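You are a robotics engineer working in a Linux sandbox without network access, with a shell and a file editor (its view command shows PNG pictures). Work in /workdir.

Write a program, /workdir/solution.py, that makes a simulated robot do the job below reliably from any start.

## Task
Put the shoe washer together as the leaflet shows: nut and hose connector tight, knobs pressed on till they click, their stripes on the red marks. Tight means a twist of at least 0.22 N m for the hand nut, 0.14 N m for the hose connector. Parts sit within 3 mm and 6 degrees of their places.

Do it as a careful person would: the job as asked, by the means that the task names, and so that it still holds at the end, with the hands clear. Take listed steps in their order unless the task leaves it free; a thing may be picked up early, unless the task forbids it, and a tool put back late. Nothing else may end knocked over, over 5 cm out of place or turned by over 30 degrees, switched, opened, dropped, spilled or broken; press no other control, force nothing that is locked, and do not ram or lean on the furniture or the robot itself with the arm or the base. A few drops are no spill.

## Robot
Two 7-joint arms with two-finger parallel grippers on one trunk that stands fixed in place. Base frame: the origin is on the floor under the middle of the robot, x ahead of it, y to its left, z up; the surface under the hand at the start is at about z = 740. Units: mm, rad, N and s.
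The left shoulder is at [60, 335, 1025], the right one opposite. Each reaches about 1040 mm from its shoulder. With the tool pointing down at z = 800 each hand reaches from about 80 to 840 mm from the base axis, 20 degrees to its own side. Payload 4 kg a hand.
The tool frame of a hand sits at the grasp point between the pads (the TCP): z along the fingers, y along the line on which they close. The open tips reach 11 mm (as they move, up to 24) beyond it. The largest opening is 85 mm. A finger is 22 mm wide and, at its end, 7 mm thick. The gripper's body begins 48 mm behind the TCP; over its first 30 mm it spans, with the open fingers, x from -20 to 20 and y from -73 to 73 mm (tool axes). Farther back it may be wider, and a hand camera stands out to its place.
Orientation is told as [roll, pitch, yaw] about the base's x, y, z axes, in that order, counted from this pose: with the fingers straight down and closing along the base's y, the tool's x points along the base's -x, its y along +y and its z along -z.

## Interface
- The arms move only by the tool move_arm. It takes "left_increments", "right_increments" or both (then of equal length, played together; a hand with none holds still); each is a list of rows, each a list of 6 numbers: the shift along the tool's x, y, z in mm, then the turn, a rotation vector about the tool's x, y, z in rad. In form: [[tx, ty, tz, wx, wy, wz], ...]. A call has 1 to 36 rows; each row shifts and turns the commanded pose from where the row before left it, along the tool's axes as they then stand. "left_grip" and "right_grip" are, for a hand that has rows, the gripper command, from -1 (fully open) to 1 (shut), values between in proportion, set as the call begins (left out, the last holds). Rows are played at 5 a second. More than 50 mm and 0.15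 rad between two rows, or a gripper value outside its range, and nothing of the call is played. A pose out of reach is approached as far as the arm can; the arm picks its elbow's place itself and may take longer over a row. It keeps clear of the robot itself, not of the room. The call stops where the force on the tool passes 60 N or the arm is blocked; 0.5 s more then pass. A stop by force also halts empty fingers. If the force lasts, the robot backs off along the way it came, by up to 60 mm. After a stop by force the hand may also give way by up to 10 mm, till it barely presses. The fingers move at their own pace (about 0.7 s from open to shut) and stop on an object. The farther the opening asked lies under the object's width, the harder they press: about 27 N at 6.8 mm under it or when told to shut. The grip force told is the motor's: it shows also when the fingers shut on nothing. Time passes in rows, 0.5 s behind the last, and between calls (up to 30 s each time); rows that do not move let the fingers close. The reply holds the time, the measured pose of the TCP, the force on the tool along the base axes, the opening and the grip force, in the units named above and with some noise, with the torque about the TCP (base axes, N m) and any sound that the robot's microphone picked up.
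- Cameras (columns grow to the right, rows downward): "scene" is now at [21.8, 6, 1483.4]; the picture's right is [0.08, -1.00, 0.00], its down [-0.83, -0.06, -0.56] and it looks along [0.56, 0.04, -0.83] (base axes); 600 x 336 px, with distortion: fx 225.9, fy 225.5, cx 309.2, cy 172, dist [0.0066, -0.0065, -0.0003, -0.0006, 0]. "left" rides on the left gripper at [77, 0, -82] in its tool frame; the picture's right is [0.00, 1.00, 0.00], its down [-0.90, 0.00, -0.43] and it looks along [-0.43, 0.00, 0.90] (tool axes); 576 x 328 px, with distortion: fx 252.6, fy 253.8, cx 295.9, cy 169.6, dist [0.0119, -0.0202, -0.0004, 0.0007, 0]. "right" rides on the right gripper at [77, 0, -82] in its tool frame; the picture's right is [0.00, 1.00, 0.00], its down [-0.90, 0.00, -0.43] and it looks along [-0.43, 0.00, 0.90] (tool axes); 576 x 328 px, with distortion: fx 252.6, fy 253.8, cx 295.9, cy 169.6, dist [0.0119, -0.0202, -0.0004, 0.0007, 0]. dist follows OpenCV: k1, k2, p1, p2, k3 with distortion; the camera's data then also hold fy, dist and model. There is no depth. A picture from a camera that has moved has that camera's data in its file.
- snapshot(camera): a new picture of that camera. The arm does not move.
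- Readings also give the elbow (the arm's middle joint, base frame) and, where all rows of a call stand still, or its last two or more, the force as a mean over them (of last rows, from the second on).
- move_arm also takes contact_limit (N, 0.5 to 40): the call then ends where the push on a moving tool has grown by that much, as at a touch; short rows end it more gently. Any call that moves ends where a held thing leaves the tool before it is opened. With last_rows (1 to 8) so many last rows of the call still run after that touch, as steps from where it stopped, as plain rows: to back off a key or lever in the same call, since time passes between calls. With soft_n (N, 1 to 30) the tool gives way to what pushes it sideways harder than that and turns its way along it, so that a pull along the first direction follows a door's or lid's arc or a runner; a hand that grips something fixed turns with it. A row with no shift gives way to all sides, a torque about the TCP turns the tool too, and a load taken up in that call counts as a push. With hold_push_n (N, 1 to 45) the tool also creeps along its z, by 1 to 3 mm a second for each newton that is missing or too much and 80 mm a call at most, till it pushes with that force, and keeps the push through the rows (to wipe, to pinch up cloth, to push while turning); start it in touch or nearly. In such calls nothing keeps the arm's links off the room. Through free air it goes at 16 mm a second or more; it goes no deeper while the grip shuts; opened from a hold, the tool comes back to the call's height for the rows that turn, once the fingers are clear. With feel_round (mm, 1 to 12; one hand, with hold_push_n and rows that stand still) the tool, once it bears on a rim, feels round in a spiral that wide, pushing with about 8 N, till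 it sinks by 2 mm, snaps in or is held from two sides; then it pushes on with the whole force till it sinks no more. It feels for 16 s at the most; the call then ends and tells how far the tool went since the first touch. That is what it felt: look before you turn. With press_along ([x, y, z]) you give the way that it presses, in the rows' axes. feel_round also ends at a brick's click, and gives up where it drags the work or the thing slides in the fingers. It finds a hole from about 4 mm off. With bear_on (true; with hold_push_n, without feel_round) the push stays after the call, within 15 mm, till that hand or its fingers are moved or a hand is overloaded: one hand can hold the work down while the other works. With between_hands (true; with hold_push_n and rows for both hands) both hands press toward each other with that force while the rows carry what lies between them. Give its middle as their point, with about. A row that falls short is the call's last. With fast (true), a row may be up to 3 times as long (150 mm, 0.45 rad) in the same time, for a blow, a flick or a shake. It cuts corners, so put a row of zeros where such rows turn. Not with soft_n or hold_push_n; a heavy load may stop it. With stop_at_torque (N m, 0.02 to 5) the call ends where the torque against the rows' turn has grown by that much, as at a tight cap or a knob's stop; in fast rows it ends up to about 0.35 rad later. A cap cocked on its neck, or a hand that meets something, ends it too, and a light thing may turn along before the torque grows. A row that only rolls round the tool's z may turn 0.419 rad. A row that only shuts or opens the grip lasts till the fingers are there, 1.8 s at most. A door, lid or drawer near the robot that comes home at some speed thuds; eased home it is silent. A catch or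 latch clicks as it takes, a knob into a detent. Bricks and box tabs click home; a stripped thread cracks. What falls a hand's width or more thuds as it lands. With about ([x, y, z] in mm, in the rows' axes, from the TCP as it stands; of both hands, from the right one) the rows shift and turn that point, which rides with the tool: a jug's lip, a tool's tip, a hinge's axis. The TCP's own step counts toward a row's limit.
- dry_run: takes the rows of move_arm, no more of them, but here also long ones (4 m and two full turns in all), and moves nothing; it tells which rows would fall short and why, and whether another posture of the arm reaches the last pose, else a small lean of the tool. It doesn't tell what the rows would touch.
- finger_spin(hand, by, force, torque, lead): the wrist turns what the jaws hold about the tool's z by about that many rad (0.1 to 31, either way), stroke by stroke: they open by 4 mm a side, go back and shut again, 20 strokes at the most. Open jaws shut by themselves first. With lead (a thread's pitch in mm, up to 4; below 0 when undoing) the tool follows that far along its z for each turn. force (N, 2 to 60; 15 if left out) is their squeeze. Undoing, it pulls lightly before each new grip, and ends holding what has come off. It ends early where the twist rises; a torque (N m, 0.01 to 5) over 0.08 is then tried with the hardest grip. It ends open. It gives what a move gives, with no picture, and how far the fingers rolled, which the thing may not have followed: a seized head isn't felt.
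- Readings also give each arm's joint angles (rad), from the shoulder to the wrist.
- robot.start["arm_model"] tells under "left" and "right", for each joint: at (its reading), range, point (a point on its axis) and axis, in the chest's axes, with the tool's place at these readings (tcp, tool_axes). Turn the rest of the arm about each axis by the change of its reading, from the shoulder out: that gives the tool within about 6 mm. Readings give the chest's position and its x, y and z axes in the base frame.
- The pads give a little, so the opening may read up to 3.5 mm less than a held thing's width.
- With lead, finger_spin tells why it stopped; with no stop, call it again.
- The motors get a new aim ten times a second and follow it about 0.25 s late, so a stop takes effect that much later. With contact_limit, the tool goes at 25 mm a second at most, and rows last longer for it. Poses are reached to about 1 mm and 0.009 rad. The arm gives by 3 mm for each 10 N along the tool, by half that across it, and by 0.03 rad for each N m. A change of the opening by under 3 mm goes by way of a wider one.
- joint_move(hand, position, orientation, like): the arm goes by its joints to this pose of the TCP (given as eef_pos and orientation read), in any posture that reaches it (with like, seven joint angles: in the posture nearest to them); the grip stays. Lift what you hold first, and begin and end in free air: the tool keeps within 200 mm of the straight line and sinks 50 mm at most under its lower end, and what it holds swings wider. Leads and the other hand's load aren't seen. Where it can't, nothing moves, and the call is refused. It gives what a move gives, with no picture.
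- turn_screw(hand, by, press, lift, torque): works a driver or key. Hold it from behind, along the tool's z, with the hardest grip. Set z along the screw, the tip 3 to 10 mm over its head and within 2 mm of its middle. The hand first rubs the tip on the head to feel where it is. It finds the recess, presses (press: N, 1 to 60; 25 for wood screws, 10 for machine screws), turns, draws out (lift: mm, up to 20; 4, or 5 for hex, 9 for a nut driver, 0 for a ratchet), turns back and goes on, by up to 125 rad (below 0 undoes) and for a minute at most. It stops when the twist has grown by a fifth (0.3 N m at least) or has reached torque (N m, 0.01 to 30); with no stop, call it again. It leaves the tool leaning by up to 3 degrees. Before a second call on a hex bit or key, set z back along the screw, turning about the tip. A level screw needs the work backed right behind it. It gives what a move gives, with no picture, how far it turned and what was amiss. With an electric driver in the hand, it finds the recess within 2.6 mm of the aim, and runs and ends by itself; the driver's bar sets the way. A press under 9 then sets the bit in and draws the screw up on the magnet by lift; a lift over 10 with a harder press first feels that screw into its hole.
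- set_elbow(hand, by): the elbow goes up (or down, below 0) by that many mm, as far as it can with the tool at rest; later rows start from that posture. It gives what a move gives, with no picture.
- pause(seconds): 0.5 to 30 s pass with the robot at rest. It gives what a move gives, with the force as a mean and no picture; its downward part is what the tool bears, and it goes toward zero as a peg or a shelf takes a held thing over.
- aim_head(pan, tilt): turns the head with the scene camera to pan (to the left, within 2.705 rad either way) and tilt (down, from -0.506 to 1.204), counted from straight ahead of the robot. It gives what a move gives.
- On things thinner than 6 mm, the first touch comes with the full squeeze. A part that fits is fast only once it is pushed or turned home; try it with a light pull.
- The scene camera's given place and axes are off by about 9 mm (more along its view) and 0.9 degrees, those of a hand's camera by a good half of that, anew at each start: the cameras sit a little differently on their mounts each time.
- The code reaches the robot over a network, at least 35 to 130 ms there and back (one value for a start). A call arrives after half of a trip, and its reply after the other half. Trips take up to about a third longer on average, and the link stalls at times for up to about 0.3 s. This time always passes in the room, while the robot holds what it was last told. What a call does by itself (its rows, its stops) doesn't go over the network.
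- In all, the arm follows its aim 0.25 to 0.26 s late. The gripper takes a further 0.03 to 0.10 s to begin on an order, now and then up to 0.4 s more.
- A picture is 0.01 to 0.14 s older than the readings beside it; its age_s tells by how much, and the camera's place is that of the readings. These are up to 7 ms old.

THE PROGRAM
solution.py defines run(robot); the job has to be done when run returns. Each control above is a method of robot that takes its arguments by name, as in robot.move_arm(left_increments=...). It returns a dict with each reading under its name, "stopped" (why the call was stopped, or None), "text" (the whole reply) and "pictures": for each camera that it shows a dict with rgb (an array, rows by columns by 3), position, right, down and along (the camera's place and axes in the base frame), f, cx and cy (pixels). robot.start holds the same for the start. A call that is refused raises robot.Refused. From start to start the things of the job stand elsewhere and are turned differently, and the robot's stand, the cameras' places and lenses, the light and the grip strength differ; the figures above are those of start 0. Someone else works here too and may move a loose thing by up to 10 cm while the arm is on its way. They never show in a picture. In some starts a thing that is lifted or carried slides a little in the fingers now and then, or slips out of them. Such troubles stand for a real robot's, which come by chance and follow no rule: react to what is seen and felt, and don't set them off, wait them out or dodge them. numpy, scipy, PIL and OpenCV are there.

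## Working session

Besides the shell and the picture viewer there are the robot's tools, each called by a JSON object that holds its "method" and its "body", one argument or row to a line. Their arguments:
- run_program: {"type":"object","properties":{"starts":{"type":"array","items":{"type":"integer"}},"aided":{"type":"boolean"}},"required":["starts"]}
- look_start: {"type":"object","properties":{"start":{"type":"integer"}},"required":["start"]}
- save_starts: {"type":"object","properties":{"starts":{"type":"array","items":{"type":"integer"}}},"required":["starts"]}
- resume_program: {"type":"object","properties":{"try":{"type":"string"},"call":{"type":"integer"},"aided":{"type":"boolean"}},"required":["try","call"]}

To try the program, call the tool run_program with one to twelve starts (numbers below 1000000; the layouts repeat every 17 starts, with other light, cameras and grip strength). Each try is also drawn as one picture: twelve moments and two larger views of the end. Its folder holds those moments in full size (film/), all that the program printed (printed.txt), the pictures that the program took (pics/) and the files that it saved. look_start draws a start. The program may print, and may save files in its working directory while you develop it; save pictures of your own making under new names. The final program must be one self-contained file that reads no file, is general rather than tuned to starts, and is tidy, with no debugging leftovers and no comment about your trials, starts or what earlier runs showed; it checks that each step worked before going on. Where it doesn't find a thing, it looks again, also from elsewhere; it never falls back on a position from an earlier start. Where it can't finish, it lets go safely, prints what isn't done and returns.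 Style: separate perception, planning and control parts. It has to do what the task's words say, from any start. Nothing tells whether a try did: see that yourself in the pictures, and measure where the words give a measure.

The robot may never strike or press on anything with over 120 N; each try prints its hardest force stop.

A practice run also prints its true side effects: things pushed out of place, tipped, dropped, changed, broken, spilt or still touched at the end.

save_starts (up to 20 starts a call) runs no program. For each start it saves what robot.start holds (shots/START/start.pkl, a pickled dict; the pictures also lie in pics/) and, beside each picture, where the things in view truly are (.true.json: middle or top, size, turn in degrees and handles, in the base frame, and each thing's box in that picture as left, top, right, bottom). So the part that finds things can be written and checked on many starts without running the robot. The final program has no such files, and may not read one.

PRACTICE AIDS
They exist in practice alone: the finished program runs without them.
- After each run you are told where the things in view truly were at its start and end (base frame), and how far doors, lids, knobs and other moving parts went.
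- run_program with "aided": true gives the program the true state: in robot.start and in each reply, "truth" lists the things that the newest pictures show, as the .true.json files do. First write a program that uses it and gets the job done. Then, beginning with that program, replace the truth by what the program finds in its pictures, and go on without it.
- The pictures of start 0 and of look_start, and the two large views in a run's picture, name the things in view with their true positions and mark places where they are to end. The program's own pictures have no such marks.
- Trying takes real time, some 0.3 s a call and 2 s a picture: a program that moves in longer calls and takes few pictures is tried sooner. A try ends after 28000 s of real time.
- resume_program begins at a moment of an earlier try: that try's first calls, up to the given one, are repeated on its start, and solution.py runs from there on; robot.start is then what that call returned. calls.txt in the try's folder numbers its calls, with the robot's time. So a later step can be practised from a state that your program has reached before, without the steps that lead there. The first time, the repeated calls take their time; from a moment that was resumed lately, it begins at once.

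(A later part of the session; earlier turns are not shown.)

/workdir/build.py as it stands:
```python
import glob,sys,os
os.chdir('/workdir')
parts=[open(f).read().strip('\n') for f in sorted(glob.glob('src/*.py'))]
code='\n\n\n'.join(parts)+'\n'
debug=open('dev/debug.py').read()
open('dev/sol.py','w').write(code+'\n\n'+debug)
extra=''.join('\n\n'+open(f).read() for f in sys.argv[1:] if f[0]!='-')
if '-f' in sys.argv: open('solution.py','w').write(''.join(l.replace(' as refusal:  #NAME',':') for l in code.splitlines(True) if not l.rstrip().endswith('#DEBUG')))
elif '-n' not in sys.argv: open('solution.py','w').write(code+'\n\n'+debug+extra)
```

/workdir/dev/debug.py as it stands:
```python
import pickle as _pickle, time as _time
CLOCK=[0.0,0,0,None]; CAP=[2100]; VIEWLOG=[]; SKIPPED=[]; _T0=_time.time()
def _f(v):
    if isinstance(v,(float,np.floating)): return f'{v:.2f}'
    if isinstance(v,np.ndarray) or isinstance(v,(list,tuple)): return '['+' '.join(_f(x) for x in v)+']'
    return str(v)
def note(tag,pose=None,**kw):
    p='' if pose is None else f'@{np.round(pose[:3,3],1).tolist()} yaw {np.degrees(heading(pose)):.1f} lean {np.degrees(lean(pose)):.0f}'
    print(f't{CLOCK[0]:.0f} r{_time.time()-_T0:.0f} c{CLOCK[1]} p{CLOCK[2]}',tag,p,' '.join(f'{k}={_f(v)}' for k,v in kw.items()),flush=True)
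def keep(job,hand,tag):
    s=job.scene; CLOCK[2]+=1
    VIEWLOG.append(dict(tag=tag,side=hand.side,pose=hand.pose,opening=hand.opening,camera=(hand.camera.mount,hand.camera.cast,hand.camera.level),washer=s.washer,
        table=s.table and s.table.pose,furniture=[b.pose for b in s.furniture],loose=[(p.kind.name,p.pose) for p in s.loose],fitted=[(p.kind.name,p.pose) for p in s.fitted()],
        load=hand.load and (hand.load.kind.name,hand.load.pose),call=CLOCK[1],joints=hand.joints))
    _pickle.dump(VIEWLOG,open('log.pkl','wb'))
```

{"method": "run_program", "body": {
  "starts": [0],
  "aided": true
}}

```text
start 0: the program ran to its end; ended at 200 s after 90 calls; force stops 0; side effects: none; picture: runs/015_start0/film.png
truly, at the start (base frame, mm): shoe washer middle [482.0, 0.0, 863.0], turned -90.0 degrees; wall brush middle [415.0, 527.0, 825.0], turned 37.0 degrees; wall brush middle [325.0, 496.0, 825.0], turned -11.0 degrees; lint filter middle [649.0, 195.0, 825.0], turned 89.0 degrees; wall brush middle [581.0, 200.0, 825.0], turned -111.0 degrees; wall brush middle [290.0, -410.0, 835.0], turned -90.0 degrees; wall brush middle [366.0, -465.0, 825.0], turned 172.0 degrees; lint filter middle [719.0, -444.0, 825.0], turned 17.0 degrees; wall brush middle [552.0, -230.0, 825.0], turned -35.0 degrees; wash disc middle [354.0, 258.0, 755.0], turned -86.0 degrees; black brush ring middle [448.0, -232.0, 755.0], turned -80.0 degrees; orange brush ring middle [707.0, -254.0, 755.0], turned 86.0 degrees; spindle spacer middle [493.0, 232.0, 748.0], turned -99.0 degrees; yellow brush ring middle [291.0, -239.0, 755.0], turned -35.0 degrees; soap cup middle [448.0, -326.0, 758.0], turned -97.0 degrees; hand nut middle [621.0, 325.0,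 751.0], turned 168.0 degrees
truly, at the end (base frame, mm): shoe washer middle [482.0, 0.0, 863.0], turned -90.0 degrees; wall brush middle [415.0, 527.0, 825.0], turned 37.0 degrees; wall brush middle [325.0, 496.0, 825.0], turned -11.0 degrees; lint filter middle [649.0, 195.0, 825.0], turned 89.0 degrees; wall brush middle [581.0, 200.0, 825.0], turned -111.0 degrees; wall brush middle [290.0, -410.0, 835.0], turned -90.0 degrees; wall brush middle [366.0, -465.0, 825.0], turned 172.0 degrees; lint filter middle [719.0, -444.0, 825.0], turned 17.0 degrees; wall brush middle [552.0, -230.0, 825.0], turned -35.0 degrees; wash disc middle [354.0, 258.0, 755.0], turned -86.0 degrees; black brush ring middle [448.0, -232.0, 755.0], turned -80.0 degrees; orange brush ring middle [707.0, -254.0, 755.0], turned 86.0 degrees; spindle spacer middle [493.0, 232.0, 748.0], turned -99.0 degrees; yellow brush ring middle [291.0, -239.0, 755.0], turned -35.0 degrees; soap cup middle [448.0, -326.0, 758.0], turned -97.0 degrees; hand nut middle [621.0, 325.0, 751.0], turned 168.0 degrees
0.36 1.71 -0.14]
t154 r136 c71 p0 drive @[520.1, -651.4, 1091.1] yaw -34.4 lean 179 ok=False q=[2.27 -0.68 2.57 0.84 0.36 1.71 -0.14] wind=2.86
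t154 r136 c71 p0 UNWIND @[520.1, -651.4, 1091.1] yaw -34.4 lean 179 side=right q=[2.27 -0.68 2.57 0.84 0.36 1.71 -0.14]
t164 r143 c74 p0 unwound @[389.0, -559.7, 1095.7] yaw -34.4 lean 179 q=[-0.76 0.22 -0.19 1.45 0.05 1.47 -0.04]
t170 r148 c76 p0 travel @[584.3, -48.3, 1082.4] yaw 28.5 lean 180 ok=True q=[0.34 0.79 -0.51 0.62 0.36 1.78 -0.14] wind=0.16
t180 r155 c79 p0 wound on purpose @[438.1, -334.3, 1120.6] yaw 0.2 lean 179 q=[-2.76 -0.18 -2.57 1.45 -0.10 1.54 0.18] wind=2.76
t180 r156 c80 p0 dry run @[520.3, -651.4, 1090.0] yaw -34.4 lean 180 text=right hand would fall short: row 8, 9, 10, 11, 12 (row 8: joint 1 at its end (1 is at the shoulder); short by 6.0 mm and 0.017 rad; another posture of the arm reaches the last pose)
t180 r156 c81 p0 dry run @[520.3, -651.4, 1090.0] yaw -34.4 lean 180 text=right hand would fall short: row 8, 9, 10, 11, 12 (row 8: joint 1 at its end (1 is at the shoulder); short by 6.0 mm and 0.017 rad; another posture of the arm reaches the last pose)
t180 r156 c82 p0 dry run @[520.3, -651.4, 1090.0] yaw -34.4 lean 180 text=right hand would fall short: row 8, 9, 10, 11, 12 (row 8: joint 1 at its end (1 is at the shoulder); short by 6.0 mm and 0.017 rad; another posture of the arm reaches the last pose)
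t180 r157 c83 p0 dry run @[520.3, -651.4, 1090.0] yaw -34.4 lean 180 text=right hand would fall short: row 8, 9, 10, 11, 12 (row 8: joint 1 at its end (1 is at the shoulder); short by 6.0 mm and 0.017 rad; another posture of the arm reaches the last pose)
t180 r157 c83 p0 no way @[520.3, -651.4, 1090.0] yaw -34.4 lean 180 side=right q=[-2.76 -0.18 -2.57 1.45 -0.10 1.54 0.18]
t180 r157 c83 p0 drive @[438.1, -334.3, 1120.6] yaw 0.2 lean 179 ok=False q=[-2.76 -0.18 -2.57 1.45 -0.10 1.54 0.18] wind=2.76
t183 r159 c85 p0 drive @[521.7, -20.2, 1089.4] yaw 34.0 lean 180 ok=True q=[-2.37 -0.66 -2.59 0.84 -0.33 1.72 0.23] wind=2.97
t183 r159 c85 p0 UNWIND @[521.7, -20.2, 1089.4] yaw 34.0 lean 180 side=right q=[-2.37 -0.66 -2.59 0.84 -0.33 1.72 0.23]
t193 r166 c88 p0 unwound @[388.7, -110.7, 1095.2] yaw 33.9 lean 180 q=[0.33 0.22 -0.33 1.46 0.07 1.47 -0.07]
t195 r169 c90 p0 travel @[584.6, -48.2, 1078.2] yaw 28.5 lean 180 ok=True q=[0.41 0.76 -0.24 0.64 0.17 1.75 -0.07] wind=0.08
t200 r172 c92 p0 parked @[377.8, -605.6, 1119.7] yaw -0.1 lean 169 q=[-0.67 0.15 0.18 1.48 -0.18 1.39 0.87] wind=0.13
```

```bash
cd /workdir; grep -v "dry run" runs/015_start0/printed.txt | sed -E 's/ r[0-9]+ c[0-9]+ p0//' | cut -c1-150 | head -48
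```

```text
t11 parked @[379.4, 605.9, 1120.1] yaw -0.2 lean 169 q=[-0.72 0.15 0.12 1.48 -0.16 1.38 0.86] wind=0.08
t21 parked @[377.5, -605.8, 1120.7] yaw 0.2 lean 169 q=[-1.02 0.16 -0.24 1.47 -0.10 1.38 0.80] wind=0.22
t25 drive @[259.6, 502.3, 1159.9] yaw 40.2 lean 180 ok=True q=[-0.64 -0.12 0.07 1.61 0.01 1.65 0.01] wind=0.06
t29 drive @[498.1, 94.7, 1120.3] yaw -28.5 lean 180 ok=True q=[0.21 0.51 -0.55 1.01 0.26 1.68 -0.17] wind=0.29
t33 drive @[289.5, 407.2, 1158.2] yaw 17.1 lean 180 ok=True q=[-0.49 -0.17 -0.12 1.65 -0.02 1.66 0.07] wind=0.18
t37 drive @[487.5, -26.2, 1100.0] yaw -40.0 lean 180 ok=True q=[0.47 0.68 -0.60 0.80 0.37 1.74 -0.19] wind=0.23
t44 drive @[204.5, 516.0, 1170.0] yaw 51.6 lean 180 ok=True q=[-0.76 -0.18 0.12 1.62 0.02 1.70 -0.02] wind=0.14
t49 drive @[647.0, 214.8, 1079.7] yaw -11.6 lean 180 ok=True q=[0.09 0.78 -0.35 0.61 0.25 1.77 -0.09] wind=0.11
t60 wound on purpose @[438.7, 334.3, 1121.4] yaw -0.0 lean 179 q=[2.62 -0.15 2.60 1.47 0.08 1.53 -0.02] wind=2.62
t63 drive @[522.3, 650.5, 1088.2] yaw 34.3 lean 180 ok=True q=[2.27 -0.68 2.56 0.83 0.36 1.71 -0.14] wind=2.86
t63 no way @[522.1, 19.0, 1090.0] yaw -34.4 lean 180 side=left q=[2.27 -0.68 2.56 0.83 0.36 1.71 -0.14]
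t63 drive @[522.3, 650.5, 1088.2] yaw 34.3 lean 180 ok=False q=[2.27 -0.68 2.56 0.83 0.36 1.71 -0.14] wind=2.86
t63 UNWIND @[522.3, 650.5, 1088.2] yaw 34.3 lean 180 side=left q=[2.27 -0.68 2.56 0.83 0.36 1.71 -0.14]
t74 unwound @[390.5, 560.6, 1095.4] yaw 34.1 lean 180 q=[-0.78 0.23 -0.22 1.44 0.05 1.48 -0.03]
t79 travel @[588.2, 48.0, 1078.4] yaw -28.4 lean 180 ok=True q=[0.34 0.80 -0.52 0.61 0.37 1.78 -0.14] wind=0.16
t89 wound on purpose @[438.3, 336.2, 1121.3] yaw 0.1 lean 180 q=[-2.74 -0.18 -2.54 1.44 -0.11 1.55 0.19] wind=2.74
t89 no way @[522.1, 651.4, 1090.0] yaw 34.4 lean 180 side=left q=[-2.74 -0.18 -2.54 1.44 -0.11 1.55 0.19]
t89 drive @[438.3, 336.2, 1121.3] yaw 0.1 lean 180 ok=False q=[-2.74 -0.18 -2.54 1.44 -0.11 1.55 0.19] wind=2.74
t93 drive @[522.9, 20.7, 1090.0] yaw -34.2 lean 180 ok=True q=[-2.36 -0.67 -2.56 0.83 -0.35 1.73 0.24] wind=2.96
t93 UNWIND @[522.9, 20.7, 1090.0] yaw -34.2 lean 180 side=left q=[-2.36 -0.67 -2.56 0.83 -0.35 1.73 0.24]
t103 unwound @[390.0, 109.9, 1094.6] yaw -34.3 lean 180 q=[0.33 0.22 -0.33 1.47 0.07 1.47 -0.05]
t105 travel @[587.2, 46.7, 1080.1] yaw -28.7 lean 180 ok=True q=[0.42 0.78 -0.23 0.60 0.17 1.78 -0.06] wind=0.08
t110 parked @[378.8, 606.8, 1120.4] yaw 0.0 lean 169 q=[-0.67 0.15 0.19 1.48 -0.18 1.39 0.87] wind=0.14
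t114 drive @[256.7, -501.2, 1160.7] yaw -40.2 lean 180 ok=True q=[-0.99 -0.12 -0.23 1.60 -0.02 1.66 0.06] wind=0.30
t118 drive @[497.3, -95.6, 1120.8] yaw 28.6 lean 180 ok=True q=[0.10 0.56 -0.81 1.02 0.39 1.71 -0.27] wind=0.40
t122 drive @[288.1, -406.3, 1159.6] yaw -17.4 lean 180 ok=True q=[-0.84 -0.18 -0.38 1.64 -0.07 1.67 0.16] wind=0.53
t126 drive @[486.4, 25.2, 1099.9] yaw 39.8 lean 180 ok=True q=[0.40 0.72 -0.83 0.80 0.53 1.77 -0.27] wind=0.30
t133 drive @[203.2, -516.7, 1169.9] yaw -51.1 lean 180 ok=True q=[-1.09 -0.18 -0.13 1.62 -0.02 1.71 0.07] wind=0.20
t138 drive @[647.3, -217.5, 1077.8] yaw 11.2 lean 180 ok=True q=[0.02 0.81 -0.59 0.62 0.42 1.78 -0.16] wind=0.18
t150 wound on purpose @[437.9, -335.9, 1120.5] yaw -0.2 lean 180 q=[2.62 -0.16 2.60 1.47 0.08 1.53 -0.02] wind=2.62
t154 drive @[520.1, -651.4, 1091.1] yaw -34.4 lean 179 ok=True q=[2.27 -0.68 2.57 0.84 0.36 1.71 -0.14] wind=2.86
t154 no way @[520.3, -19.0, 1090.0] yaw 34.4 lean 180 side=right q=[2.27 -0.68 2.57 0.84 0.36 1.71 -0.14]
t154 drive @[520.1, -651.4, 1091.1] yaw -34.4 lean 179 ok=False q=[2.27 -0.68 2.57 0.84 0.36 1.71 -0.14] wind=2.86
t154 UNWIND @[520.1, -651.4, 1091.1] yaw -34.4 lean 179 side=right q=[2.27 -0.68 2.57 0.84 0.36 1.71 -0.14]
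t164 unwound @[389.0, -559.7, 1095.7] yaw -34.4 lean 179 q=[-0.76 0.22 -0.19 1.45 0.05 1.47 -0.04]
t170 travel @[584.3, -48.3, 1082.4] yaw 28.5 lean 180 ok=True q=[0.34 0.79 -0.51 0.62 0.36 1.78 -0.14] wind=0.16
t180 wound on purpose @[438.1, -334.3, 1120.6] yaw 0.2 lean 179 q=[-2.76 -0.18 -2.57 1.45 -0.10 1.54 0.18] wind=2.76
t180 no way @[520.3, -651.4, 1090.0] yaw -34.4 lean 180 side=right q=[-2.76 -0.18 -2.57 1.45 -0.10 1.54 0.18]
t180 drive @[438.1, -334.3, 1120.6] yaw 0.2 lean 179 ok=False q=[-2.76 -0.18 -2.57 1.45 -0.10 1.54 0.18] wind=2.76
t183 drive @[521.7, -20.2, 1089.4] yaw 34.0 lean 180 ok=True q=[-2.37 -0.66 -2.59 0.84 -0.33 1.72 0.23] wind=2.97
t183 UNWIND @[521.7, -20.2, 1089.4] yaw 34.0 lean 180 side=right q=[-2.37 -0.66 -2.59 0.84 -0.33 1.72 0.23]
t193 unwound @[388.7, -110.7, 1095.2] yaw 33.9 lean 180 q=[0.33 0.22 -0.33 1.46 0.07 1.47 -0.07]
t195 travel @[584.6, -48.2, 1078.2] yaw 28.5 lean 180 ok=True q=[0.41 0.76 -0.24 0.64 0.17 1.75 -0.07] wind=0.08
t200 parked @[377.8, -605.6, 1119.7] yaw -0.1 lean 169 q=[-0.67 0.15 0.18 1.48 -0.18 1.39 0.87] wind=0.13
```

```bash
cd /workdir; python3 build.py; cd dev; export OMP_NUM_THREADS=1 OPENBLAS_NUM_THREADS=1; (timeout 500 python3 g1.py 1,3,4,5,7,8 > o1.txt 2>&1 &  timeout 500 python3 g1.py 10,11,12,14,15,2 > o2.txt 2>&1; wait); cat o1.txt o2.txt | cut -c1-420
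```

```text
1 10 wall RELAY3s:r0.7/1>0w22z85@[ 725. -394.]lie wall :r2.8/44>46
3 8 space:l3.0/37>37 wall RELAY2s:l2.7/31>19w32z85@[526. 553.]lie wall :l4.1/47>46 knob:l2.5/27>27
4 24 space:r2.4/27>27 wall RELAY4s:l0.1/1>1w40z85@[607. 566.]lie wall RELAY2s:l1.9/53>37w23z179@[439. 278.] wall RELAY5s:l2.1/23>23w32z60@[592. 244.]lie wall RELAY2s:l2.9/38>55w16z176@[615. 549.] wall RELAY3s:r2.3/17>17w32z85@[ 782. -399.]lie wall :r4.1/46>46
5 8 wall :l3.6/46>46 wall RELAY1s:l2.0/44>46w23z177@[513. 580.]
7 7 wall :r2.9/44>46
8 11 wall :r4.4/46>46 wall RELAY3s:r1.8/17>17w32z115@[ 765. -324.]lie wall RELAY2s:r2.8/39>55w16z176@[ 423. -160.]
10 8 wall RELAY1s:r2.9/40>55w23z175@[ 556. -315.]
11 14 wall RELAY4s:l1.2/7>6w22z85@[618. 416.]lie wall :l5.7/44>46n wall RELAY3s:l1.9/16>16w32z85@[615. 740.]lie wall RELAY2s:l3.0/38>55w16z176@[480. 421.] soap :r2.8/46>46TW
12 14 wall RELAY4s:r1.3/6>6w22z85@[ 734. -184.]lie wall :r3.0/44>46 wall RELAY3s:r0.9/3>3w22z85@[ 647. -274.]lie wall RELAY1s:r2.7/35>55w23z175@[ 616. -318.]
14 14 wall :r3.5/46>46 wall RELAY3s:l1.0/2>2w22z85@[516. 595.]lie wall :l2.8/44>46 wall RELAY3s:r2.2/16>16w32z85@[ 690. -244.]lie wall RELAY1s:r3.0/46>46w16z177@[ 689. -377.]
15 6 lint :r2.5/46>46
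2 7 
```

{"method": "run_program", "body": {
  "starts": [18,20,21,22,24,25,27,28,29,31,19,23]
}}

```text
start 18: the simulator could not run this start; take another

start 20: the program ran to its end; ended at 1467 s after 758 calls; force stops 0; side effects: none; picture: runs/016_start20/film.png
truly, at the start (base frame, mm): shoe washer middle [570.0, -56.0, 863.0], turned -92.0 degrees; wall brush middle [433.0, 490.0, 825.0], turned 4.0 degrees; wall brush middle [585.0, 432.0, 825.0], turned 13.0 degrees; lint filter middle [494.0, 434.0, 825.0], turned -80.0 degrees; wall brush middle [780.0, 385.0, 788.0], turned 38.0 degrees; wall brush middle [453.0, -382.0, 825.0], turned 102.0 degrees; wall brush middle [640.0, -527.0, 825.0], turned 68.0 degrees; lint filter middle [642.0, -391.0, 825.0], turned 58.0 degrees; wall brush middle [632.0, -287.0, 825.0], turned -85.0 degrees; wash disc middle [454.0, 204.0, 755.0], turned -94.0 degrees; black brush ring middle [552.0, -293.0, 755.0], turned -92.0 degrees; spindle spacer middle [843.0, 78.0, 748.0], turned -74.0 degrees; orange brush ring middle [767.0, -316.0, 755.0], turned 47.0 degrees; spindle spacer middle [579.0, 219.0, 748.0], turned -139.0 degrees; yellow brush ring middle [424.0, -297.0, 755.0], turned -92.0 degrees; soap cup middle [789.0, -418.0, 758.0], turned -26.0 degrees
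truly, at the end (base frame, mm): shoe washer middle [569.0, -56.0, 863.0], turned -92.0 degrees; wall brush middle [667.0, -60.0, 910.0], turned -92.0 degrees; wall brush middle [450.0, 39.0, 910.0], turned 43.0 degrees; lint filter middle [543.0, 78.0, 910.0], turned -1.0 degrees; wall brush middle [632.0, 33.0, 910.0], turned -47.0 degrees; wall brush middle [408.0, -52.0, 910.0], turned 88.0 degrees; wall brush middle [444.0, -143.0, 910.0], turned 133.0 degrees; lint filter middle [533.0, -189.0, 910.0], turned 178.0 degrees; wall brush middle [626.0, -150.0, 910.0], turned -137.0 degrees; wash disc middle [538.0, -55.0, 819.0], turned -92.0 degrees; black brush ring middle [538.0, -56.0, 849.0], turned -1.0 degrees; orange brush ring middle [538.0, -56.0, 895.0], turned 88.0 degrees; yellow brush ring middle [538.0, -55.0, 941.0], turned -92.0 degrees; soap cup middle [727.0, -94.0, 993.0], turned -2.0 degrees; hand nut middle [538.0, -55.0, 967.0], turned 0.0 degrees; hose connector middle [725.0, -161.0, 992.0], turned -154.0 degrees
0
t1420 r3873 c732 p96 stroke  resisted=False angle=-1.10 height=1.14 z=1.68 F=[1.40 -0.70 0.30] M=[0.04 -0.01 -0.01] w=28.10
t1430 r3913 c737 p96 stroke  resisted=False angle=-1.10 height=0.64 z=1.38 F=[1.10 3.00 0.60] M=[-0.06 0.10 0.01] w=28.30
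t1439 r3937 c742 p96 stroke  resisted=True angle=0.39 height=0.50 z=0.70 F=[0.60 0.00 1.10] M=[-0.03 0.00 -0.10] w=27.80
t1440 r3943 c743 p96 tighten  angle=0.29 z=0.70 twist=0.21 F=[0.60 0.10 2.90]
t1441 r3949 c744 p96 tighten  angle=0.24 z=0.70 twist=0.19 F=[0.50 0.00 0.70]
t1442 r3955 c745 p96 tighten  angle=0.19 z=0.60 twist=0.27 F=[0.60 -0.40 0.20]
t1443 r3960 c746 p96 again  twist=0.27
t1446 r3967 c749 p97 washer  share=0.94 moved=[0.10 0.16 -0.02] doubt=[0.09 0.12 0.05]
t1446 r3967 c749 p97 seated hose connector  share=1.00 overlap=0.81 views=1.00 error=[0.08 -0.03 -0.84 0.66]
t1458 r3984 c758 p100 washer  share=0.97 moved=[-0.38 0.13 -0.00] doubt=[0.09 0.09 0.05]
t1458 r3984 c758 p100 washer  share=0.98 moved=[0.26 0.13 0.07] doubt=[0.09 0.08 0.05]
t1458 r3984 c758 p100 washer  share=0.97 moved=[-0.01 0.32 0.01] doubt=[0.10 0.11 0.05]
t1458 r3984 c758 p100 seated hand nut  share=0.86 overlap=0.67 views=3.00 error=[0.27 0.21 -0.77 -1.79]
t1458 r3984 c758 p100 seated wall brush  share=0.88 overlap=0.82 views=2.19 error=[0.02 -0.25 0.37 -1.70]
t1458 r3984 c758 p100 seated wall brush  share=0.72 overlap=0.85 views=2.18 error=[-0.93 -0.52 1.22 -1.47]
t1458 r3985 c758 p100 seated wall brush  share=0.84 overlap=0.91 views=2.37 error=[0.76 -0.80 0.55 2.64]
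t1458 r3985 c758 p100 seated wall brush  share=0.71 overlap=0.84 views=2.44 error=[0.56 0.26 -0.16 -0.08]
t1458 r3985 c758 p100 seated wall brush  share=0.82 overlap=0.83 views=2.64 error=[0.99 -0.46 0.60 2.87]
t1458 r3985 c758 p100 seated wall brush  share=0.80 overlap=0.85 views=2.71 error=[0.43 -1.02 1.00 -0.22]
t1458 r3985 c758 p100 seated lint filter  share=0.82 overlap=0.90 views=2.32 error=[0.42 -0.44 0.01 0.17]
t1458 r3985 c758 p100 seated lint filter  share=0.73 overlap=0.71 views=2.93 error=[-1.17 -0.88 0.56 -3.71]
t1458 r3986 c758 p100 seated knob  share=0.98 overlap=0.93 views=3.00 error=[0.02 0.18 -0.24 -0.42]
t1458 r3986 c758 p100 seated knob  share=1.00 overlap=0.92 views=3.00 error=[0.10 0.25 -0.34 -0.22]
t1458 r3986 c758 p100 seated soap cup  share=0.99 overlap=0.78 views=2.99 error=[-0.20 0.11 -0.66 -0.34]
t1458 r3987 c758 p100 seated hose connector  share=0.89 overlap=0.69 views=3.00 error=[0.08 0.07 -0.48 -0.29]
The shoe washer is together.

start 21: the program ran to its end; ended at 1840 s after 901 calls; force stops 0; side effects: none; picture: runs/016_start21/film.png
truly, at the start (base frame, mm): shoe washer middle [471.0, 10.0, 863.0], turned -92.0 degrees; wall brush middle [576.0, 498.0, 825.0], turned 163.0 degrees; wall brush middle [483.0, 254.0, 756.0], turned -17.0 degrees; lint filter middle [499.0, 498.0, 825.0], turned -119.0 degrees; wall brush middle [577.0, 256.0, 755.0], turned 24.0 degrees; wall brush middle [315.0, -397.0, 835.0], turned -92.0 degrees; wall brush middle [754.0, -349.0, 825.0], turned 29.0 degrees; lint filter middle [310.0, -477.0, 825.0], turned -153.0 degrees; wall brush middle [677.0, -222.0, 755.0], turned 180.0 degrees; wash disc middle [342.0, 265.0, 755.0], turned -90.0 degrees; black brush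 ring middle [448.0, -278.0, 755.0], turned -97.0 degrees; spindle spacer middle [304.0, 510.0, 748.0], turned 179.0 degrees; orange brush ring middle [561.0, -259.0, 755.0], turned -90.0 degrees; spindle spacer middle [434.0, 231.0, 748.0], turned -66.0 degrees; yellow brush ring middle [326.0, -224.0, 755.0], turned -95.0 degrees; soap cup middle [761.0, -174.0, 758.0], turned 48.0 degrees
truly, at the end (base frame, mm): shoe washer middle [471.0, 10.0, 863.0], turned -92.0 degrees; wall brush middle [352.0, 105.0, 910.0], turned 43.0 degrees; wall brush middle [535.0, 99.0, 910.0], turned -47.0 degrees; lint filter middle [444.0, 145.0, 910.0], turned -2.0 degrees; wall brush middle [569.0, 7.0, 910.0], turned -92.0 degrees; wall brush middle [311.0, 15.0, 910.0], turned 87.0 degrees; wall brush middle [346.0, -78.0, 910.0], turned 133.0 degrees; lint filter middle [435.0, -124.0, 910.0], turned 178.0 degrees; wall brush middle [528.0, -84.0, 910.0], turned -137.0 degrees; wash disc middle [440.0, 11.0, 819.0], turned -92.0 degrees; black brush ring middle [440.0, 11.0, 849.0], turned -92.0 degrees; orange brush ring middle [440.0, 11.0, 895.0], turned -1.0 degrees; yellow brush ring middle [440.0, 11.0, 941.0], turned -91.0 degrees; soap cup middle [628.0, -29.0, 993.0], turned -2.0 degrees; hand nut middle [440.0, 11.0, 967.0], turned -130.0 degrees; hose connector middle [626.0, -96.0, 992.0], turned 102.0 degrees
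eight=1.21 z=1.09 F=[-0.70 1.70 0.30] M=[0.00 0.04 0.00] w=28.40
t1784 r4636 c874 p107 stroke  resisted=False angle=-0.80 height=0.83 z=1.82 F=[3.00 2.20 1.40] M=[0.06 -0.07 0.00] w=28.10
t1794 r4674 c879 p107 stroke  resisted=False angle=-0.80 height=0.46 z=1.28 F=[-0.70 -3.10 -0.20] M=[0.02 0.00 0.07] w=28.30
t1802 r4698 c884 p107 stroke  resisted=True angle=0.37 height=0.36 z=1.45 F=[-0.10 -0.20 1.30] M=[-0.03 0.08 -0.11] w=27.90
t1803 r4704 c885 p107 tighten  angle=0.27 z=1.36 twist=0.21 F=[0.50 2.70 2.40]
t1804 r4712 c886 p107 tighten  angle=0.22 z=1.36 twist=0.24 F=[-0.60 2.80 2.80]
t1805 r4718 c887 p107 again  twist=0.23
t1809 r4726 c890 p108 washer  share=0.96 moved=[0.13 0.51 -0.12] doubt=[0.11 0.10 0.07]
t1809 r4726 c890 p108 seated hose connector  share=0.98 overlap=0.83 views=1.00 error=[0.79 -0.54 -1.14 0.33]
t1832 r4749 c901 p111 washer  share=0.98 moved=[0.50 -0.53 -0.05] doubt=[0.08 0.08 0.05]
t1832 r4749 c901 p111 washer  share=0.98 moved=[0.41 -0.40 -0.02] doubt=[0.08 0.08 0.05]
t1832 r4749 c901 p111 washer  share=0.98 moved=[0.36 -0.29 -0.04] doubt=[0.08 0.09 0.04]
t1832 r4749 c901 p111 seated hand nut  share=0.77 overlap=0.70 views=3.00 error=[0.87 0.21 -0.82 3.74]
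t1832 r4750 c901 p111 seated wall brush  share=0.69 overlap=0.86 views=1.94 error=[-0.36 -0.47 0.18 0.68]
t1832 r4750 c901 p111 seated wall brush  share=0.89 overlap=0.86 views=2.16 error=[-1.41 0.08 -0.96 -5.40]
t1832 r4750 c901 p111 seated wall brush  share=0.80 overlap=0.85 views=2.73 error=[0.75 0.01 0.65 4.81]
t1832 r4750 c901 p111 seated wall brush  share=0.87 overlap=0.82 views=2.47 error=[-0.50 0.69 0.18 -3.54]
t1832 r4750 c901 p111 seated wall brush  share=0.81 overlap=0.85 views=2.43 error=[-0.15 -0.37 0.97 -3.42]
t1832 r4751 c901 p111 seated wall brush  share=0.83 overlap=0.85 views=2.66 error=[-0.25 -0.16 1.79 -1.30]
t1832 r4751 c901 p111 seated lint filter  share=0.79 overlap=0.74 views=2.94 error=[0.13 0.58 0.25 6.54]
t1832 r4751 c901 p111 seated lint filter  share=0.77 overlap=0.91 views=2.90 error=[-0.06 -0.87 -0.18 -1.47]
t1832 r4751 c901 p111 seated knob  share=0.97 overlap=0.93 views=3.00 error=[0.38 -0.62 0.04 -2.60]
t1832 r4752 c901 p111 seated knob  share=0.89 overlap=0.93 views=3.00 error=[0.36 -0.61 -0.21 -0.03]
t1832 r4752 c901 p111 seated soap cup  share=0.98 overlap=0.82 views=2.99 error=[0.05 -0.82 -0.51 -0.45]
t1832 r4752 c901 p111 seated hose connector  share=0.97 overlap=0.81 views=3.00 error=[-0.40 0.07 0.06 -0.15]
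The shoe washer is together.

start 22: the program ran to its end; ended at 1623 s after 737 calls; force stops 0; side effects: none; picture: runs/016_start22/film.png
truly, at the start (base frame, mm): shoe washer middle [436.0, 1.0, 863.0], turned -86.0 degrees; wall brush middle [532.0, 419.0, 835.0], turned 86.0 degrees; wall brush middle [416.0, 633.0, 755.0], turned -144.0 degrees; lint filter middle [581.0, 364.0, 825.0], turned 168.0 degrees; wall brush middle [432.0, 531.0, 756.0], turned -149.0 degrees; wall brush middle [263.0, -474.0, 825.0], turned -144.0 degrees; wall brush middle [684.0, -340.0, 825.0], turned 143.0 degrees; lint filter middle [484.0, -475.0, 825.0], turned -48.0 degrees; wall brush middle [600.0, -399.0, 825.0], turned 12.0 degrees; wash disc middle [337.0, 280.0, 755.0], turned -83.0 degrees; black brush ring middle [395.0, -248.0, 755.0], turned -14.0 degrees; spindle spacer middle [484.0, 271.0, 748.0], turned 145.0 degrees; orange brush ring middle [529.0, -244.0, 755.0], turned -95.0 degrees; spindle spacer middle [456.0, 332.0, 748.0], turned -12.0 degrees; yellow brush ring middle [255.0, -232.0, 755.0], turned -86.0 degrees; soap cup middle [582.0, -338.0, 758.0], turned 64.0 degrees
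truly, at the end (base frame, mm): shoe washer middle [436.0, 1.0, 863.0], turned -86.0 degrees; wall brush middle [490.0, 96.0, 910.0], turned -41.0 degrees; wall brush middle [534.0, 7.0, 910.0], turned -86.0 degrees; lint filter middle [396.0, 133.0, 910.0], turned 4.0 degrees; wall brush middle [501.0, -86.0, 910.0], turned -131.0 degrees; wall brush middle [309.0, 85.0, 910.0], turned 49.0 degrees; wall brush middle [276.0, -9.0, 910.0], turned 94.0 degrees; lint filter middle [413.0, -134.0, 910.0], turned -176.0 degrees; wall brush middle [319.0, -98.0, 910.0], turned 139.0 degrees; wash disc middle [405.0, -1.0, 819.0], turned -87.0 degrees; black brush ring middle [405.0, -1.0, 849.0], turned 3.0 degrees; orange brush ring middle [405.0, -1.0, 895.0], turned -86.0 degrees; yellow brush ring middle [405.0, -1.0, 941.0], turned -87.0 degrees; soap cup middle [597.0, -22.0, 993.0], turned -176.0 degrees; hand nut middle [405.0, -1.0, 967.0], turned -46.0 degrees; hose connector middle [601.0, -89.0, 992.0], turned 141.0 degrees
-1.50 0.70 -2.40] M=[0.01 -0.03 -0.03] w=28.30
t1559 r4273 c709 p87 stroke  resisted=False angle=-1.30 height=1.08 z=1.89 F=[-0.20 1.40 0.00] M=[0.01 0.00 -0.03] w=28.10
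t1570 r4322 c714 p87 stroke  resisted=False angle=-1.30 height=0.58 z=0.78 F=[3.70 0.40 0.90] M=[0.02 -0.04 0.03] w=28.00
t1578 r4355 c719 p87 stroke  resisted=True angle=0.17 height=0.43 z=0.29 F=[0.20 3.10 -0.40] M=[-0.01 -0.05 -0.13] w=28.00
t1580 r4363 c720 p87 tighten  angle=0.07 z=0.28 twist=0.23 F=[0.70 2.70 -0.50]
t1581 r4371 c721 p87 again  twist=0.22
t1582 r4379 c722 p87 tighten  angle=0.02 z=0.27 twist=0.27 F=[0.80 2.90 -0.10]
t1583 r4386 c723 p87 again  twist=0.22
t1587 r4398 c726 p88 washer  share=0.94 moved=[0.69 0.02 0.07] doubt=[0.09 0.14 0.05]
t1587 r4398 c726 p88 seated hose connector  share=1.00 overlap=0.84 views=1.00 error=[-0.61 0.66 -0.89 0.37]
t1612 r4427 c737 p91 washer  share=0.96 moved=[0.03 -0.20 -0.04] doubt=[0.08 0.08 0.04]
t1612 r4427 c737 p91 washer  share=0.97 moved=[-0.08 0.27 -0.05] doubt=[0.08 0.09 0.04]
t1612 r4427 c737 p91 washer  share=0.96 moved=[0.18 0.11 -0.00] doubt=[0.07 0.07 0.05]
t1612 r4427 c737 p91 seated hand nut  share=0.79 overlap=0.62 views=3.00 error=[-0.06 -0.71 -0.66 0.94]
t1612 r4427 c737 p91 seated wall brush  share=0.71 overlap=0.84 views=2.84 error=[1.55 0.30 0.68 4.09]
t1612 r4427 c737 p91 seated wall brush  share=0.84 overlap=0.83 views=1.54 error=[-1.14 0.63 -0.92 -3.95]
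t1612 r4428 c737 p91 seated wall brush  share=0.81 overlap=0.80 views=2.54 error=[-1.34 -0.32 0.10 -2.05]
t1612 r4428 c737 p91 seated wall brush  share=0.84 overlap=0.84 views=2.96 error=[0.23 -1.47 1.58 2.09]
t1612 r4428 c737 p91 seated wall brush  share=0.78 overlap=0.82 views=2.44 error=[-0.14 -0.23 0.50 -2.07]
t1612 r4428 c737 p91 seated wall brush  share=0.74 overlap=0.86 views=2.69 error=[-0.14 -0.28 1.22 0.05]
t1612 r4428 c737 p91 seated lint filter  share=0.71 overlap=0.72 views=2.89 error=[1.24 -0.56 -0.07 2.50]
t1612 r4429 c737 p91 seated lint filter  share=0.71 overlap=0.90 views=2.90 error=[-0.30 -0.30 -0.17 -3.79]
t1612 r4429 c737 p91 seated knob  share=0.84 overlap=0.90 views=2.79 error=[0.15 -0.08 -0.09 -0.90]
t1612 r4429 c737 p91 seated knob  share=0.91 overlap=0.85 views=3.00 error=[0.19 -0.11 -0.19 -0.09]
t1612 r4430 c737 p91 seated soap cup  share=0.97 overlap=0.74 views=3.00 error=[-0.41 -0.37 -0.66 -0.24]
t1612 r4430 c737 p91 seated hose connector  share=0.91 overlap=0.70 views=3.00 error=[0.08 0.02 -0.11 -0.00]
The shoe washer is together.

start 24: the program ran to its end; ended at 1476 s after 707 calls; force stops 0; side effects: none; picture: runs/016_start24/film.png
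truly, at the start (base frame, mm): shoe washer middle [399.0, -14.0, 863.0], turned -89.0 degrees; wall brush middle [600.0, 437.0, 825.0], turned 124.0 degrees; wall brush middle [480.0, 247.0, 825.0], turned 61.0 degrees; lint filter middle [591.0, 369.0, 825.0], turned -66.0 degrees; wall brush middle [497.0, 513.0, 825.0], turned -164.0 degrees; wall brush middle [236.0, -474.0, 825.0], turned 26.0 degrees; wall brush middle [436.0, -566.0, 756.0], turned 177.0 degrees; lint filter middle [686.0, -294.0, 825.0], turned -33.0 degrees; wall brush middle [506.0, -473.0, 825.0], turned 2.0 degrees; wash disc middle [356.0, 265.0, 755.0], turned -96.0 degrees; black brush ring middle [399.0, -247.0, 755.0], turned -91.0 degrees; spindle spacer middle [583.0, 252.0, 748.0], turned -57.0 degrees; orange brush ring middle [539.0, -262.0, 755.0], turned -72.0 degrees; spindle spacer middle [699.0, 142.0, 748.0], turned 139.0 degrees; yellow brush ring middle [275.0, -251.0, 755.0], turned 88.0 degrees; soap cup middle [274.0, -340.0, 758.0], turned -66.0 degrees
truly, at the end (base frame, mm): shoe washer middle [399.0, -14.0, 863.0], turned -89.0 degrees; wall brush middle [275.0, 75.0, 910.0], turned 46.0 degrees; wall brush middle [238.0, -17.0, 910.0], turned 91.0 degrees; lint filter middle [364.0, 120.0, 910.0], turned 1.0 degrees; wall brush middle [457.0, 78.0, 910.0], turned -44.0 degrees; wall brush middle [460.0, -104.0, 910.0], turned -134.0 degrees; wall brush middle [496.0, -13.0, 910.0], turned -89.0 degrees; lint filter middle [370.0, -148.0, 910.0], turned -179.0 degrees; wall brush middle [278.0, -108.0, 910.0], turned 136.0 degrees; wash disc middle [367.0, -14.0, 819.0], turned -89.0 degrees; black brush ring middle [367.0, -14.0, 849.0], turned -88.0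 degrees; orange brush ring middle [367.0, -14.0, 895.0], turned -89.0 degrees; yellow brush ring middle [367.0, -14.0, 941.0], turned 88.0 degrees; soap cup middle [557.0, -44.0, 993.0], turned 1.0 degrees; hand nut middle [367.0, -14.0, 967.0], turned -179.0 degrees; hose connector middle [559.0, -111.0, 992.0], turned 13.0 degrees
oke  resisted=True angle=0.28 height=0.66 z=0.49 F=[1.00 -0.60 -0.20] M=[-0.02 -0.01 -0.11] w=28.10
t1436 r4218 c687 p84 tighten  angle=0.18 z=0.49 twist=0.16 F=[-1.00 -1.50 -0.10]
t1438 r4226 c688 p84 tighten  angle=0.13 z=0.49 twist=0.19 F=[0.30 3.50 1.00]
t1439 r4235 c689 p84 tighten  angle=0.08 z=0.49 twist=0.16 F=[1.40 2.80 0.30]
t1440 r4243 c690 p84 tighten  angle=0.03 z=0.49 twist=0.22 F=[1.00 0.60 0.20]
t1441 r4250 c691 p84 again  twist=0.20
t1442 r4258 c692 p84 tighten  angle=-0.02 z=0.49 twist=0.20 F=[-0.10 -0.10 0.00]
t1443 r4266 c693 p84 tighten  angle=-0.07 z=0.49 twist=0.25 F=[0.10 0.50 0.10]
t1444 r4272 c694 p84 again  twist=0.23
t1447 r4281 c697 p85 washer  share=0.99 moved=[-0.01 0.02 -0.07] doubt=[0.11 0.10 0.06]
t1447 r4281 c697 p85 seated hose connector  share=1.00 overlap=0.68 views=1.00 error=[0.11 -0.36 -0.89 -0.59]
t1461 r4298 c706 p88 washer  share=0.97 moved=[0.58 -0.48 -0.00] doubt=[0.08 0.09 0.04]
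t1461 r4298 c706 p88 washer  share=0.98 moved=[0.37 -0.11 0.00] doubt=[0.08 0.08 0.05]
t1461 r4298 c706 p88 washer  share=0.97 moved=[0.98 -0.78 0.03] doubt=[0.12 0.10 0.06]
t1461 r4298 c706 p88 seated hand nut  share=0.92 overlap=0.53 views=3.00 error=[-0.60 0.85 -0.65 9.03]
t1461 r4298 c706 p88 seated wall brush  share=0.87 overlap=0.89 views=1.25 error=[-0.53 -0.03 0.59 2.34]
t1461 r4298 c706 p88 seated wall brush  share=0.83 overlap=0.81 views=2.82 error=[-0.83 -0.32 0.14 -4.90]
t1461 r4299 c706 p88 seated wall brush  share=0.81 overlap=0.84 views=2.26 error=[-0.64 -0.93 0.86 0.84]
t1461 r4299 c706 p88 seated wall brush  share=0.80 overlap=0.81 views=1.63 error=[-0.53 -1.87 1.24 -2.34]
t1461 r4299 c706 p88 seated wall brush  share=0.70 overlap=0.85 views=2.64 error=[0.32 -0.27 1.49 -1.12]
t1461 r4299 c706 p88 seated wall brush  share=0.83 overlap=0.80 views=2.74 error=[0.46 -0.28 0.76 -1.65]
t1461 r4300 c706 p88 seated lint filter  share=0.80 overlap=0.90 views=2.87 error=[-0.43 -2.09 1.50 -4.10]
t1461 r4300 c706 p88 seated lint filter  share=0.79 overlap=0.87 views=2.74 error=[-0.63 -0.20 0.50 -1.20]
t1461 r4300 c706 p88 seated knob  share=0.93 overlap=0.83 views=2.25 error=[0.38 -0.60 0.00 1.34]
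t1461 r4301 c706 p88 seated knob  share=0.96 overlap=0.82 views=2.92 error=[0.10 -0.43 0.27 -0.36]
t1461 r4301 c706 p88 seated soap cup  share=0.97 overlap=0.60 views=3.00 error=[-0.34 -0.15 -0.18 0.12]
t1461 r4301 c706 p88 seated hose connector  share=0.96 overlap=0.72 views=3.00 error=[-0.17 0.07 0.24 1.41]
The shoe washer is together.

start 25: the program ran to its end; ended at 1724 s after 774 calls; force stops 0; side effects: none; picture: runs/016_start25/film.png
truly, at the start (base frame, mm): shoe washer middle [533.0, 107.0, 863.0], turned -87.0 degrees; wall brush middle [485.0, 572.0, 825.0], turned -19.0 degrees; wall brush middle [524.0, 364.0, 825.0], turned 163.0 degrees; lint filter middle [719.0, 591.0, 825.0], turned -68.0 degrees; wall brush middle [351.0, 607.0, 825.0], turned -148.0 degrees; wall brush middle [497.0, -468.0, 755.0], turned -46.0 degrees; wall brush middle [424.0, -377.0, 825.0], turned -72.0 degrees; lint filter middle [614.0, -246.0, 825.0], turned -68.0 degrees; wall brush middle [551.0, -171.0, 764.0], turned -8.0 degrees; wash disc middle [402.0, 377.0, 755.0], turned -92.0 degrees; black brush ring middle [494.0, -130.0, 755.0], turned -92.0 degrees; spindle spacer middle [578.0, 421.0, 748.0], turned 7.0 degrees; orange brush ring middle [754.0, -319.0, 755.0], turned -161.0 degrees; spindle spacer middle [576.0, 617.0, 748.0], turned 58.0 degrees; yellow brush ring middle [360.0, -126.0, 755.0], turned -85.0 degrees; soap cup middle [670.0, -129.0, 758.0], turned -45.0 degrees
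truly, at the end (base frame, mm): shoe washer middle [533.0, 107.0, 863.0], turned -87.0 degrees; wall brush middle [587.0, 201.0, 910.0], turned -42.0 degrees; wall brush middle [372.0, 99.0, 910.0], turned 93.0 degrees; lint filter middle [494.0, 239.0, 910.0], turned 3.0 degrees; wall brush middle [405.0, 192.0, 910.0], turned 48.0 degrees; wall brush middle [597.0, 18.0, 910.0], turned -132.0 degrees; wall brush middle [415.0, 8.0, 910.0], turned 138.0 degrees; lint filter middle [508.0, -30.0, 910.0], turned -177.0 degrees; wall brush middle [630.0, 111.0, 910.0], turned -87.0 degrees; wash disc middle [501.0, 105.0, 819.0], turned -87.0 degrees; black brush ring middle [501.0, 105.0, 849.0], turned -87.0 degrees; orange brush ring middle [501.0, 105.0, 895.0], turned -87.0 degrees; yellow brush ring middle [501.0, 105.0, 941.0], turned -86.0 degrees; soap cup middle [693.0, 82.0, 993.0], turned -87.0 degrees; hand nut middle [501.0, 105.0, 967.0], turned 131.0 degrees; hose connector middle [696.0, 15.0, 992.0], turned -51.0 degrees
 c748 p97 stroke  resisted=False angle=-0.80 height=1.81 z=2.18 F=[0.30 -1.00 -0.70] M=[0.02 -0.01 -0.02] w=28.00
t1684 r4110 c753 p97 stroke  resisted=False angle=-0.80 height=1.31 z=1.56 F=[0.30 2.50 -0.10] M=[0.04 0.04 -0.06] w=28.10
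t1695 r4144 c758 p97 stroke  resisted=True angle=-0.07 height=0.98 z=1.30 F=[-0.70 0.40 0.50] M=[0.00 -0.08 -0.15] w=28.10
t1696 r4150 c759 p97 tighten  angle=-0.17 z=0.77 twist=0.21 F=[2.50 -0.60 0.00]
t1697 r4157 c760 p97 tighten  angle=-0.22 z=0.82 twist=0.20 F=[3.70 -1.30 0.10]
t1698 r4162 c761 p97 tighten  angle=-0.27 z=0.91 twist=0.28 F=[-0.30 1.10 0.50]
t1699 r4166 c762 p97 again  twist=0.27
t1703 r4174 c765 p98 washer  share=0.89 moved=[-0.02 0.08 0.25] doubt=[0.20 0.21 0.15]
t1703 r4174 c765 p98 seated hose connector  share=1.00 overlap=0.72 views=1.00 error=[0.13 -0.21 -3.11 2.02]
t1716 r4191 c774 p101 washer  share=0.94 moved=[-0.30 -0.27 -0.00] doubt=[0.10 0.09 0.05]
t1716 r4191 c774 p101 washer  share=0.93 moved=[0.03 -0.46 0.04] doubt=[0.09 0.09 0.05]
t1716 r4191 c774 p101 washer  share=0.93 moved=[-0.41 -0.29 -0.01] doubt=[0.11 0.11 0.05]
t1716 r4191 c774 p101 seated hand nut  share=0.77 overlap=0.67 views=3.00 error=[-0.65 0.05 -1.47 0.97]
t1716 r4192 c774 p101 seated wall brush  share=0.68 overlap=0.88 views=2.22 error=[-0.44 -0.40 0.83 -0.54]
t1716 r4192 c774 p101 seated wall brush  share=0.73 overlap=0.83 views=1.95 error=[-1.17 0.67 -0.51 -2.54]
t1716 r4192 c774 p101 seated wall brush  share=0.67 overlap=0.82 views=2.50 error=[0.73 0.35 0.64 3.35]
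t1716 r4192 c774 p101 seated wall brush  share=0.78 overlap=0.80 views=2.52 error=[-0.42 -0.86 0.83 -3.43]
t1716 r4192 c774 p101 seated wall brush  share=0.68 overlap=0.84 views=2.67 error=[1.09 -0.37 0.48 2.14]
t1716 r4193 c774 p101 seated wall brush  share=0.80 overlap=0.80 views=2.62 error=[0.14 -0.51 0.29 -1.50]
t1716 r4193 c774 p101 seated lint filter  share=0.57 overlap=0.72 views=2.91 error=[1.26 0.11 1.26 4.62]
t1716 r4193 c774 p101 seated lint filter  share=0.70 overlap=0.90 views=2.74 error=[-0.34 -0.10 -0.16 0.93]
t1716 r4193 c774 p101 seated knob  share=0.83 overlap=0.89 views=3.00 error=[0.16 -0.56 -1.05 0.33]
t1716 r4194 c774 p101 seated knob  share=0.92 overlap=0.89 views=3.00 error=[0.07 -0.52 -0.87 1.58]
t1716 r4194 c774 p101 seated soap cup  share=0.78 overlap=0.79 views=3.00 error=[-0.14 0.18 -1.11 0.89]
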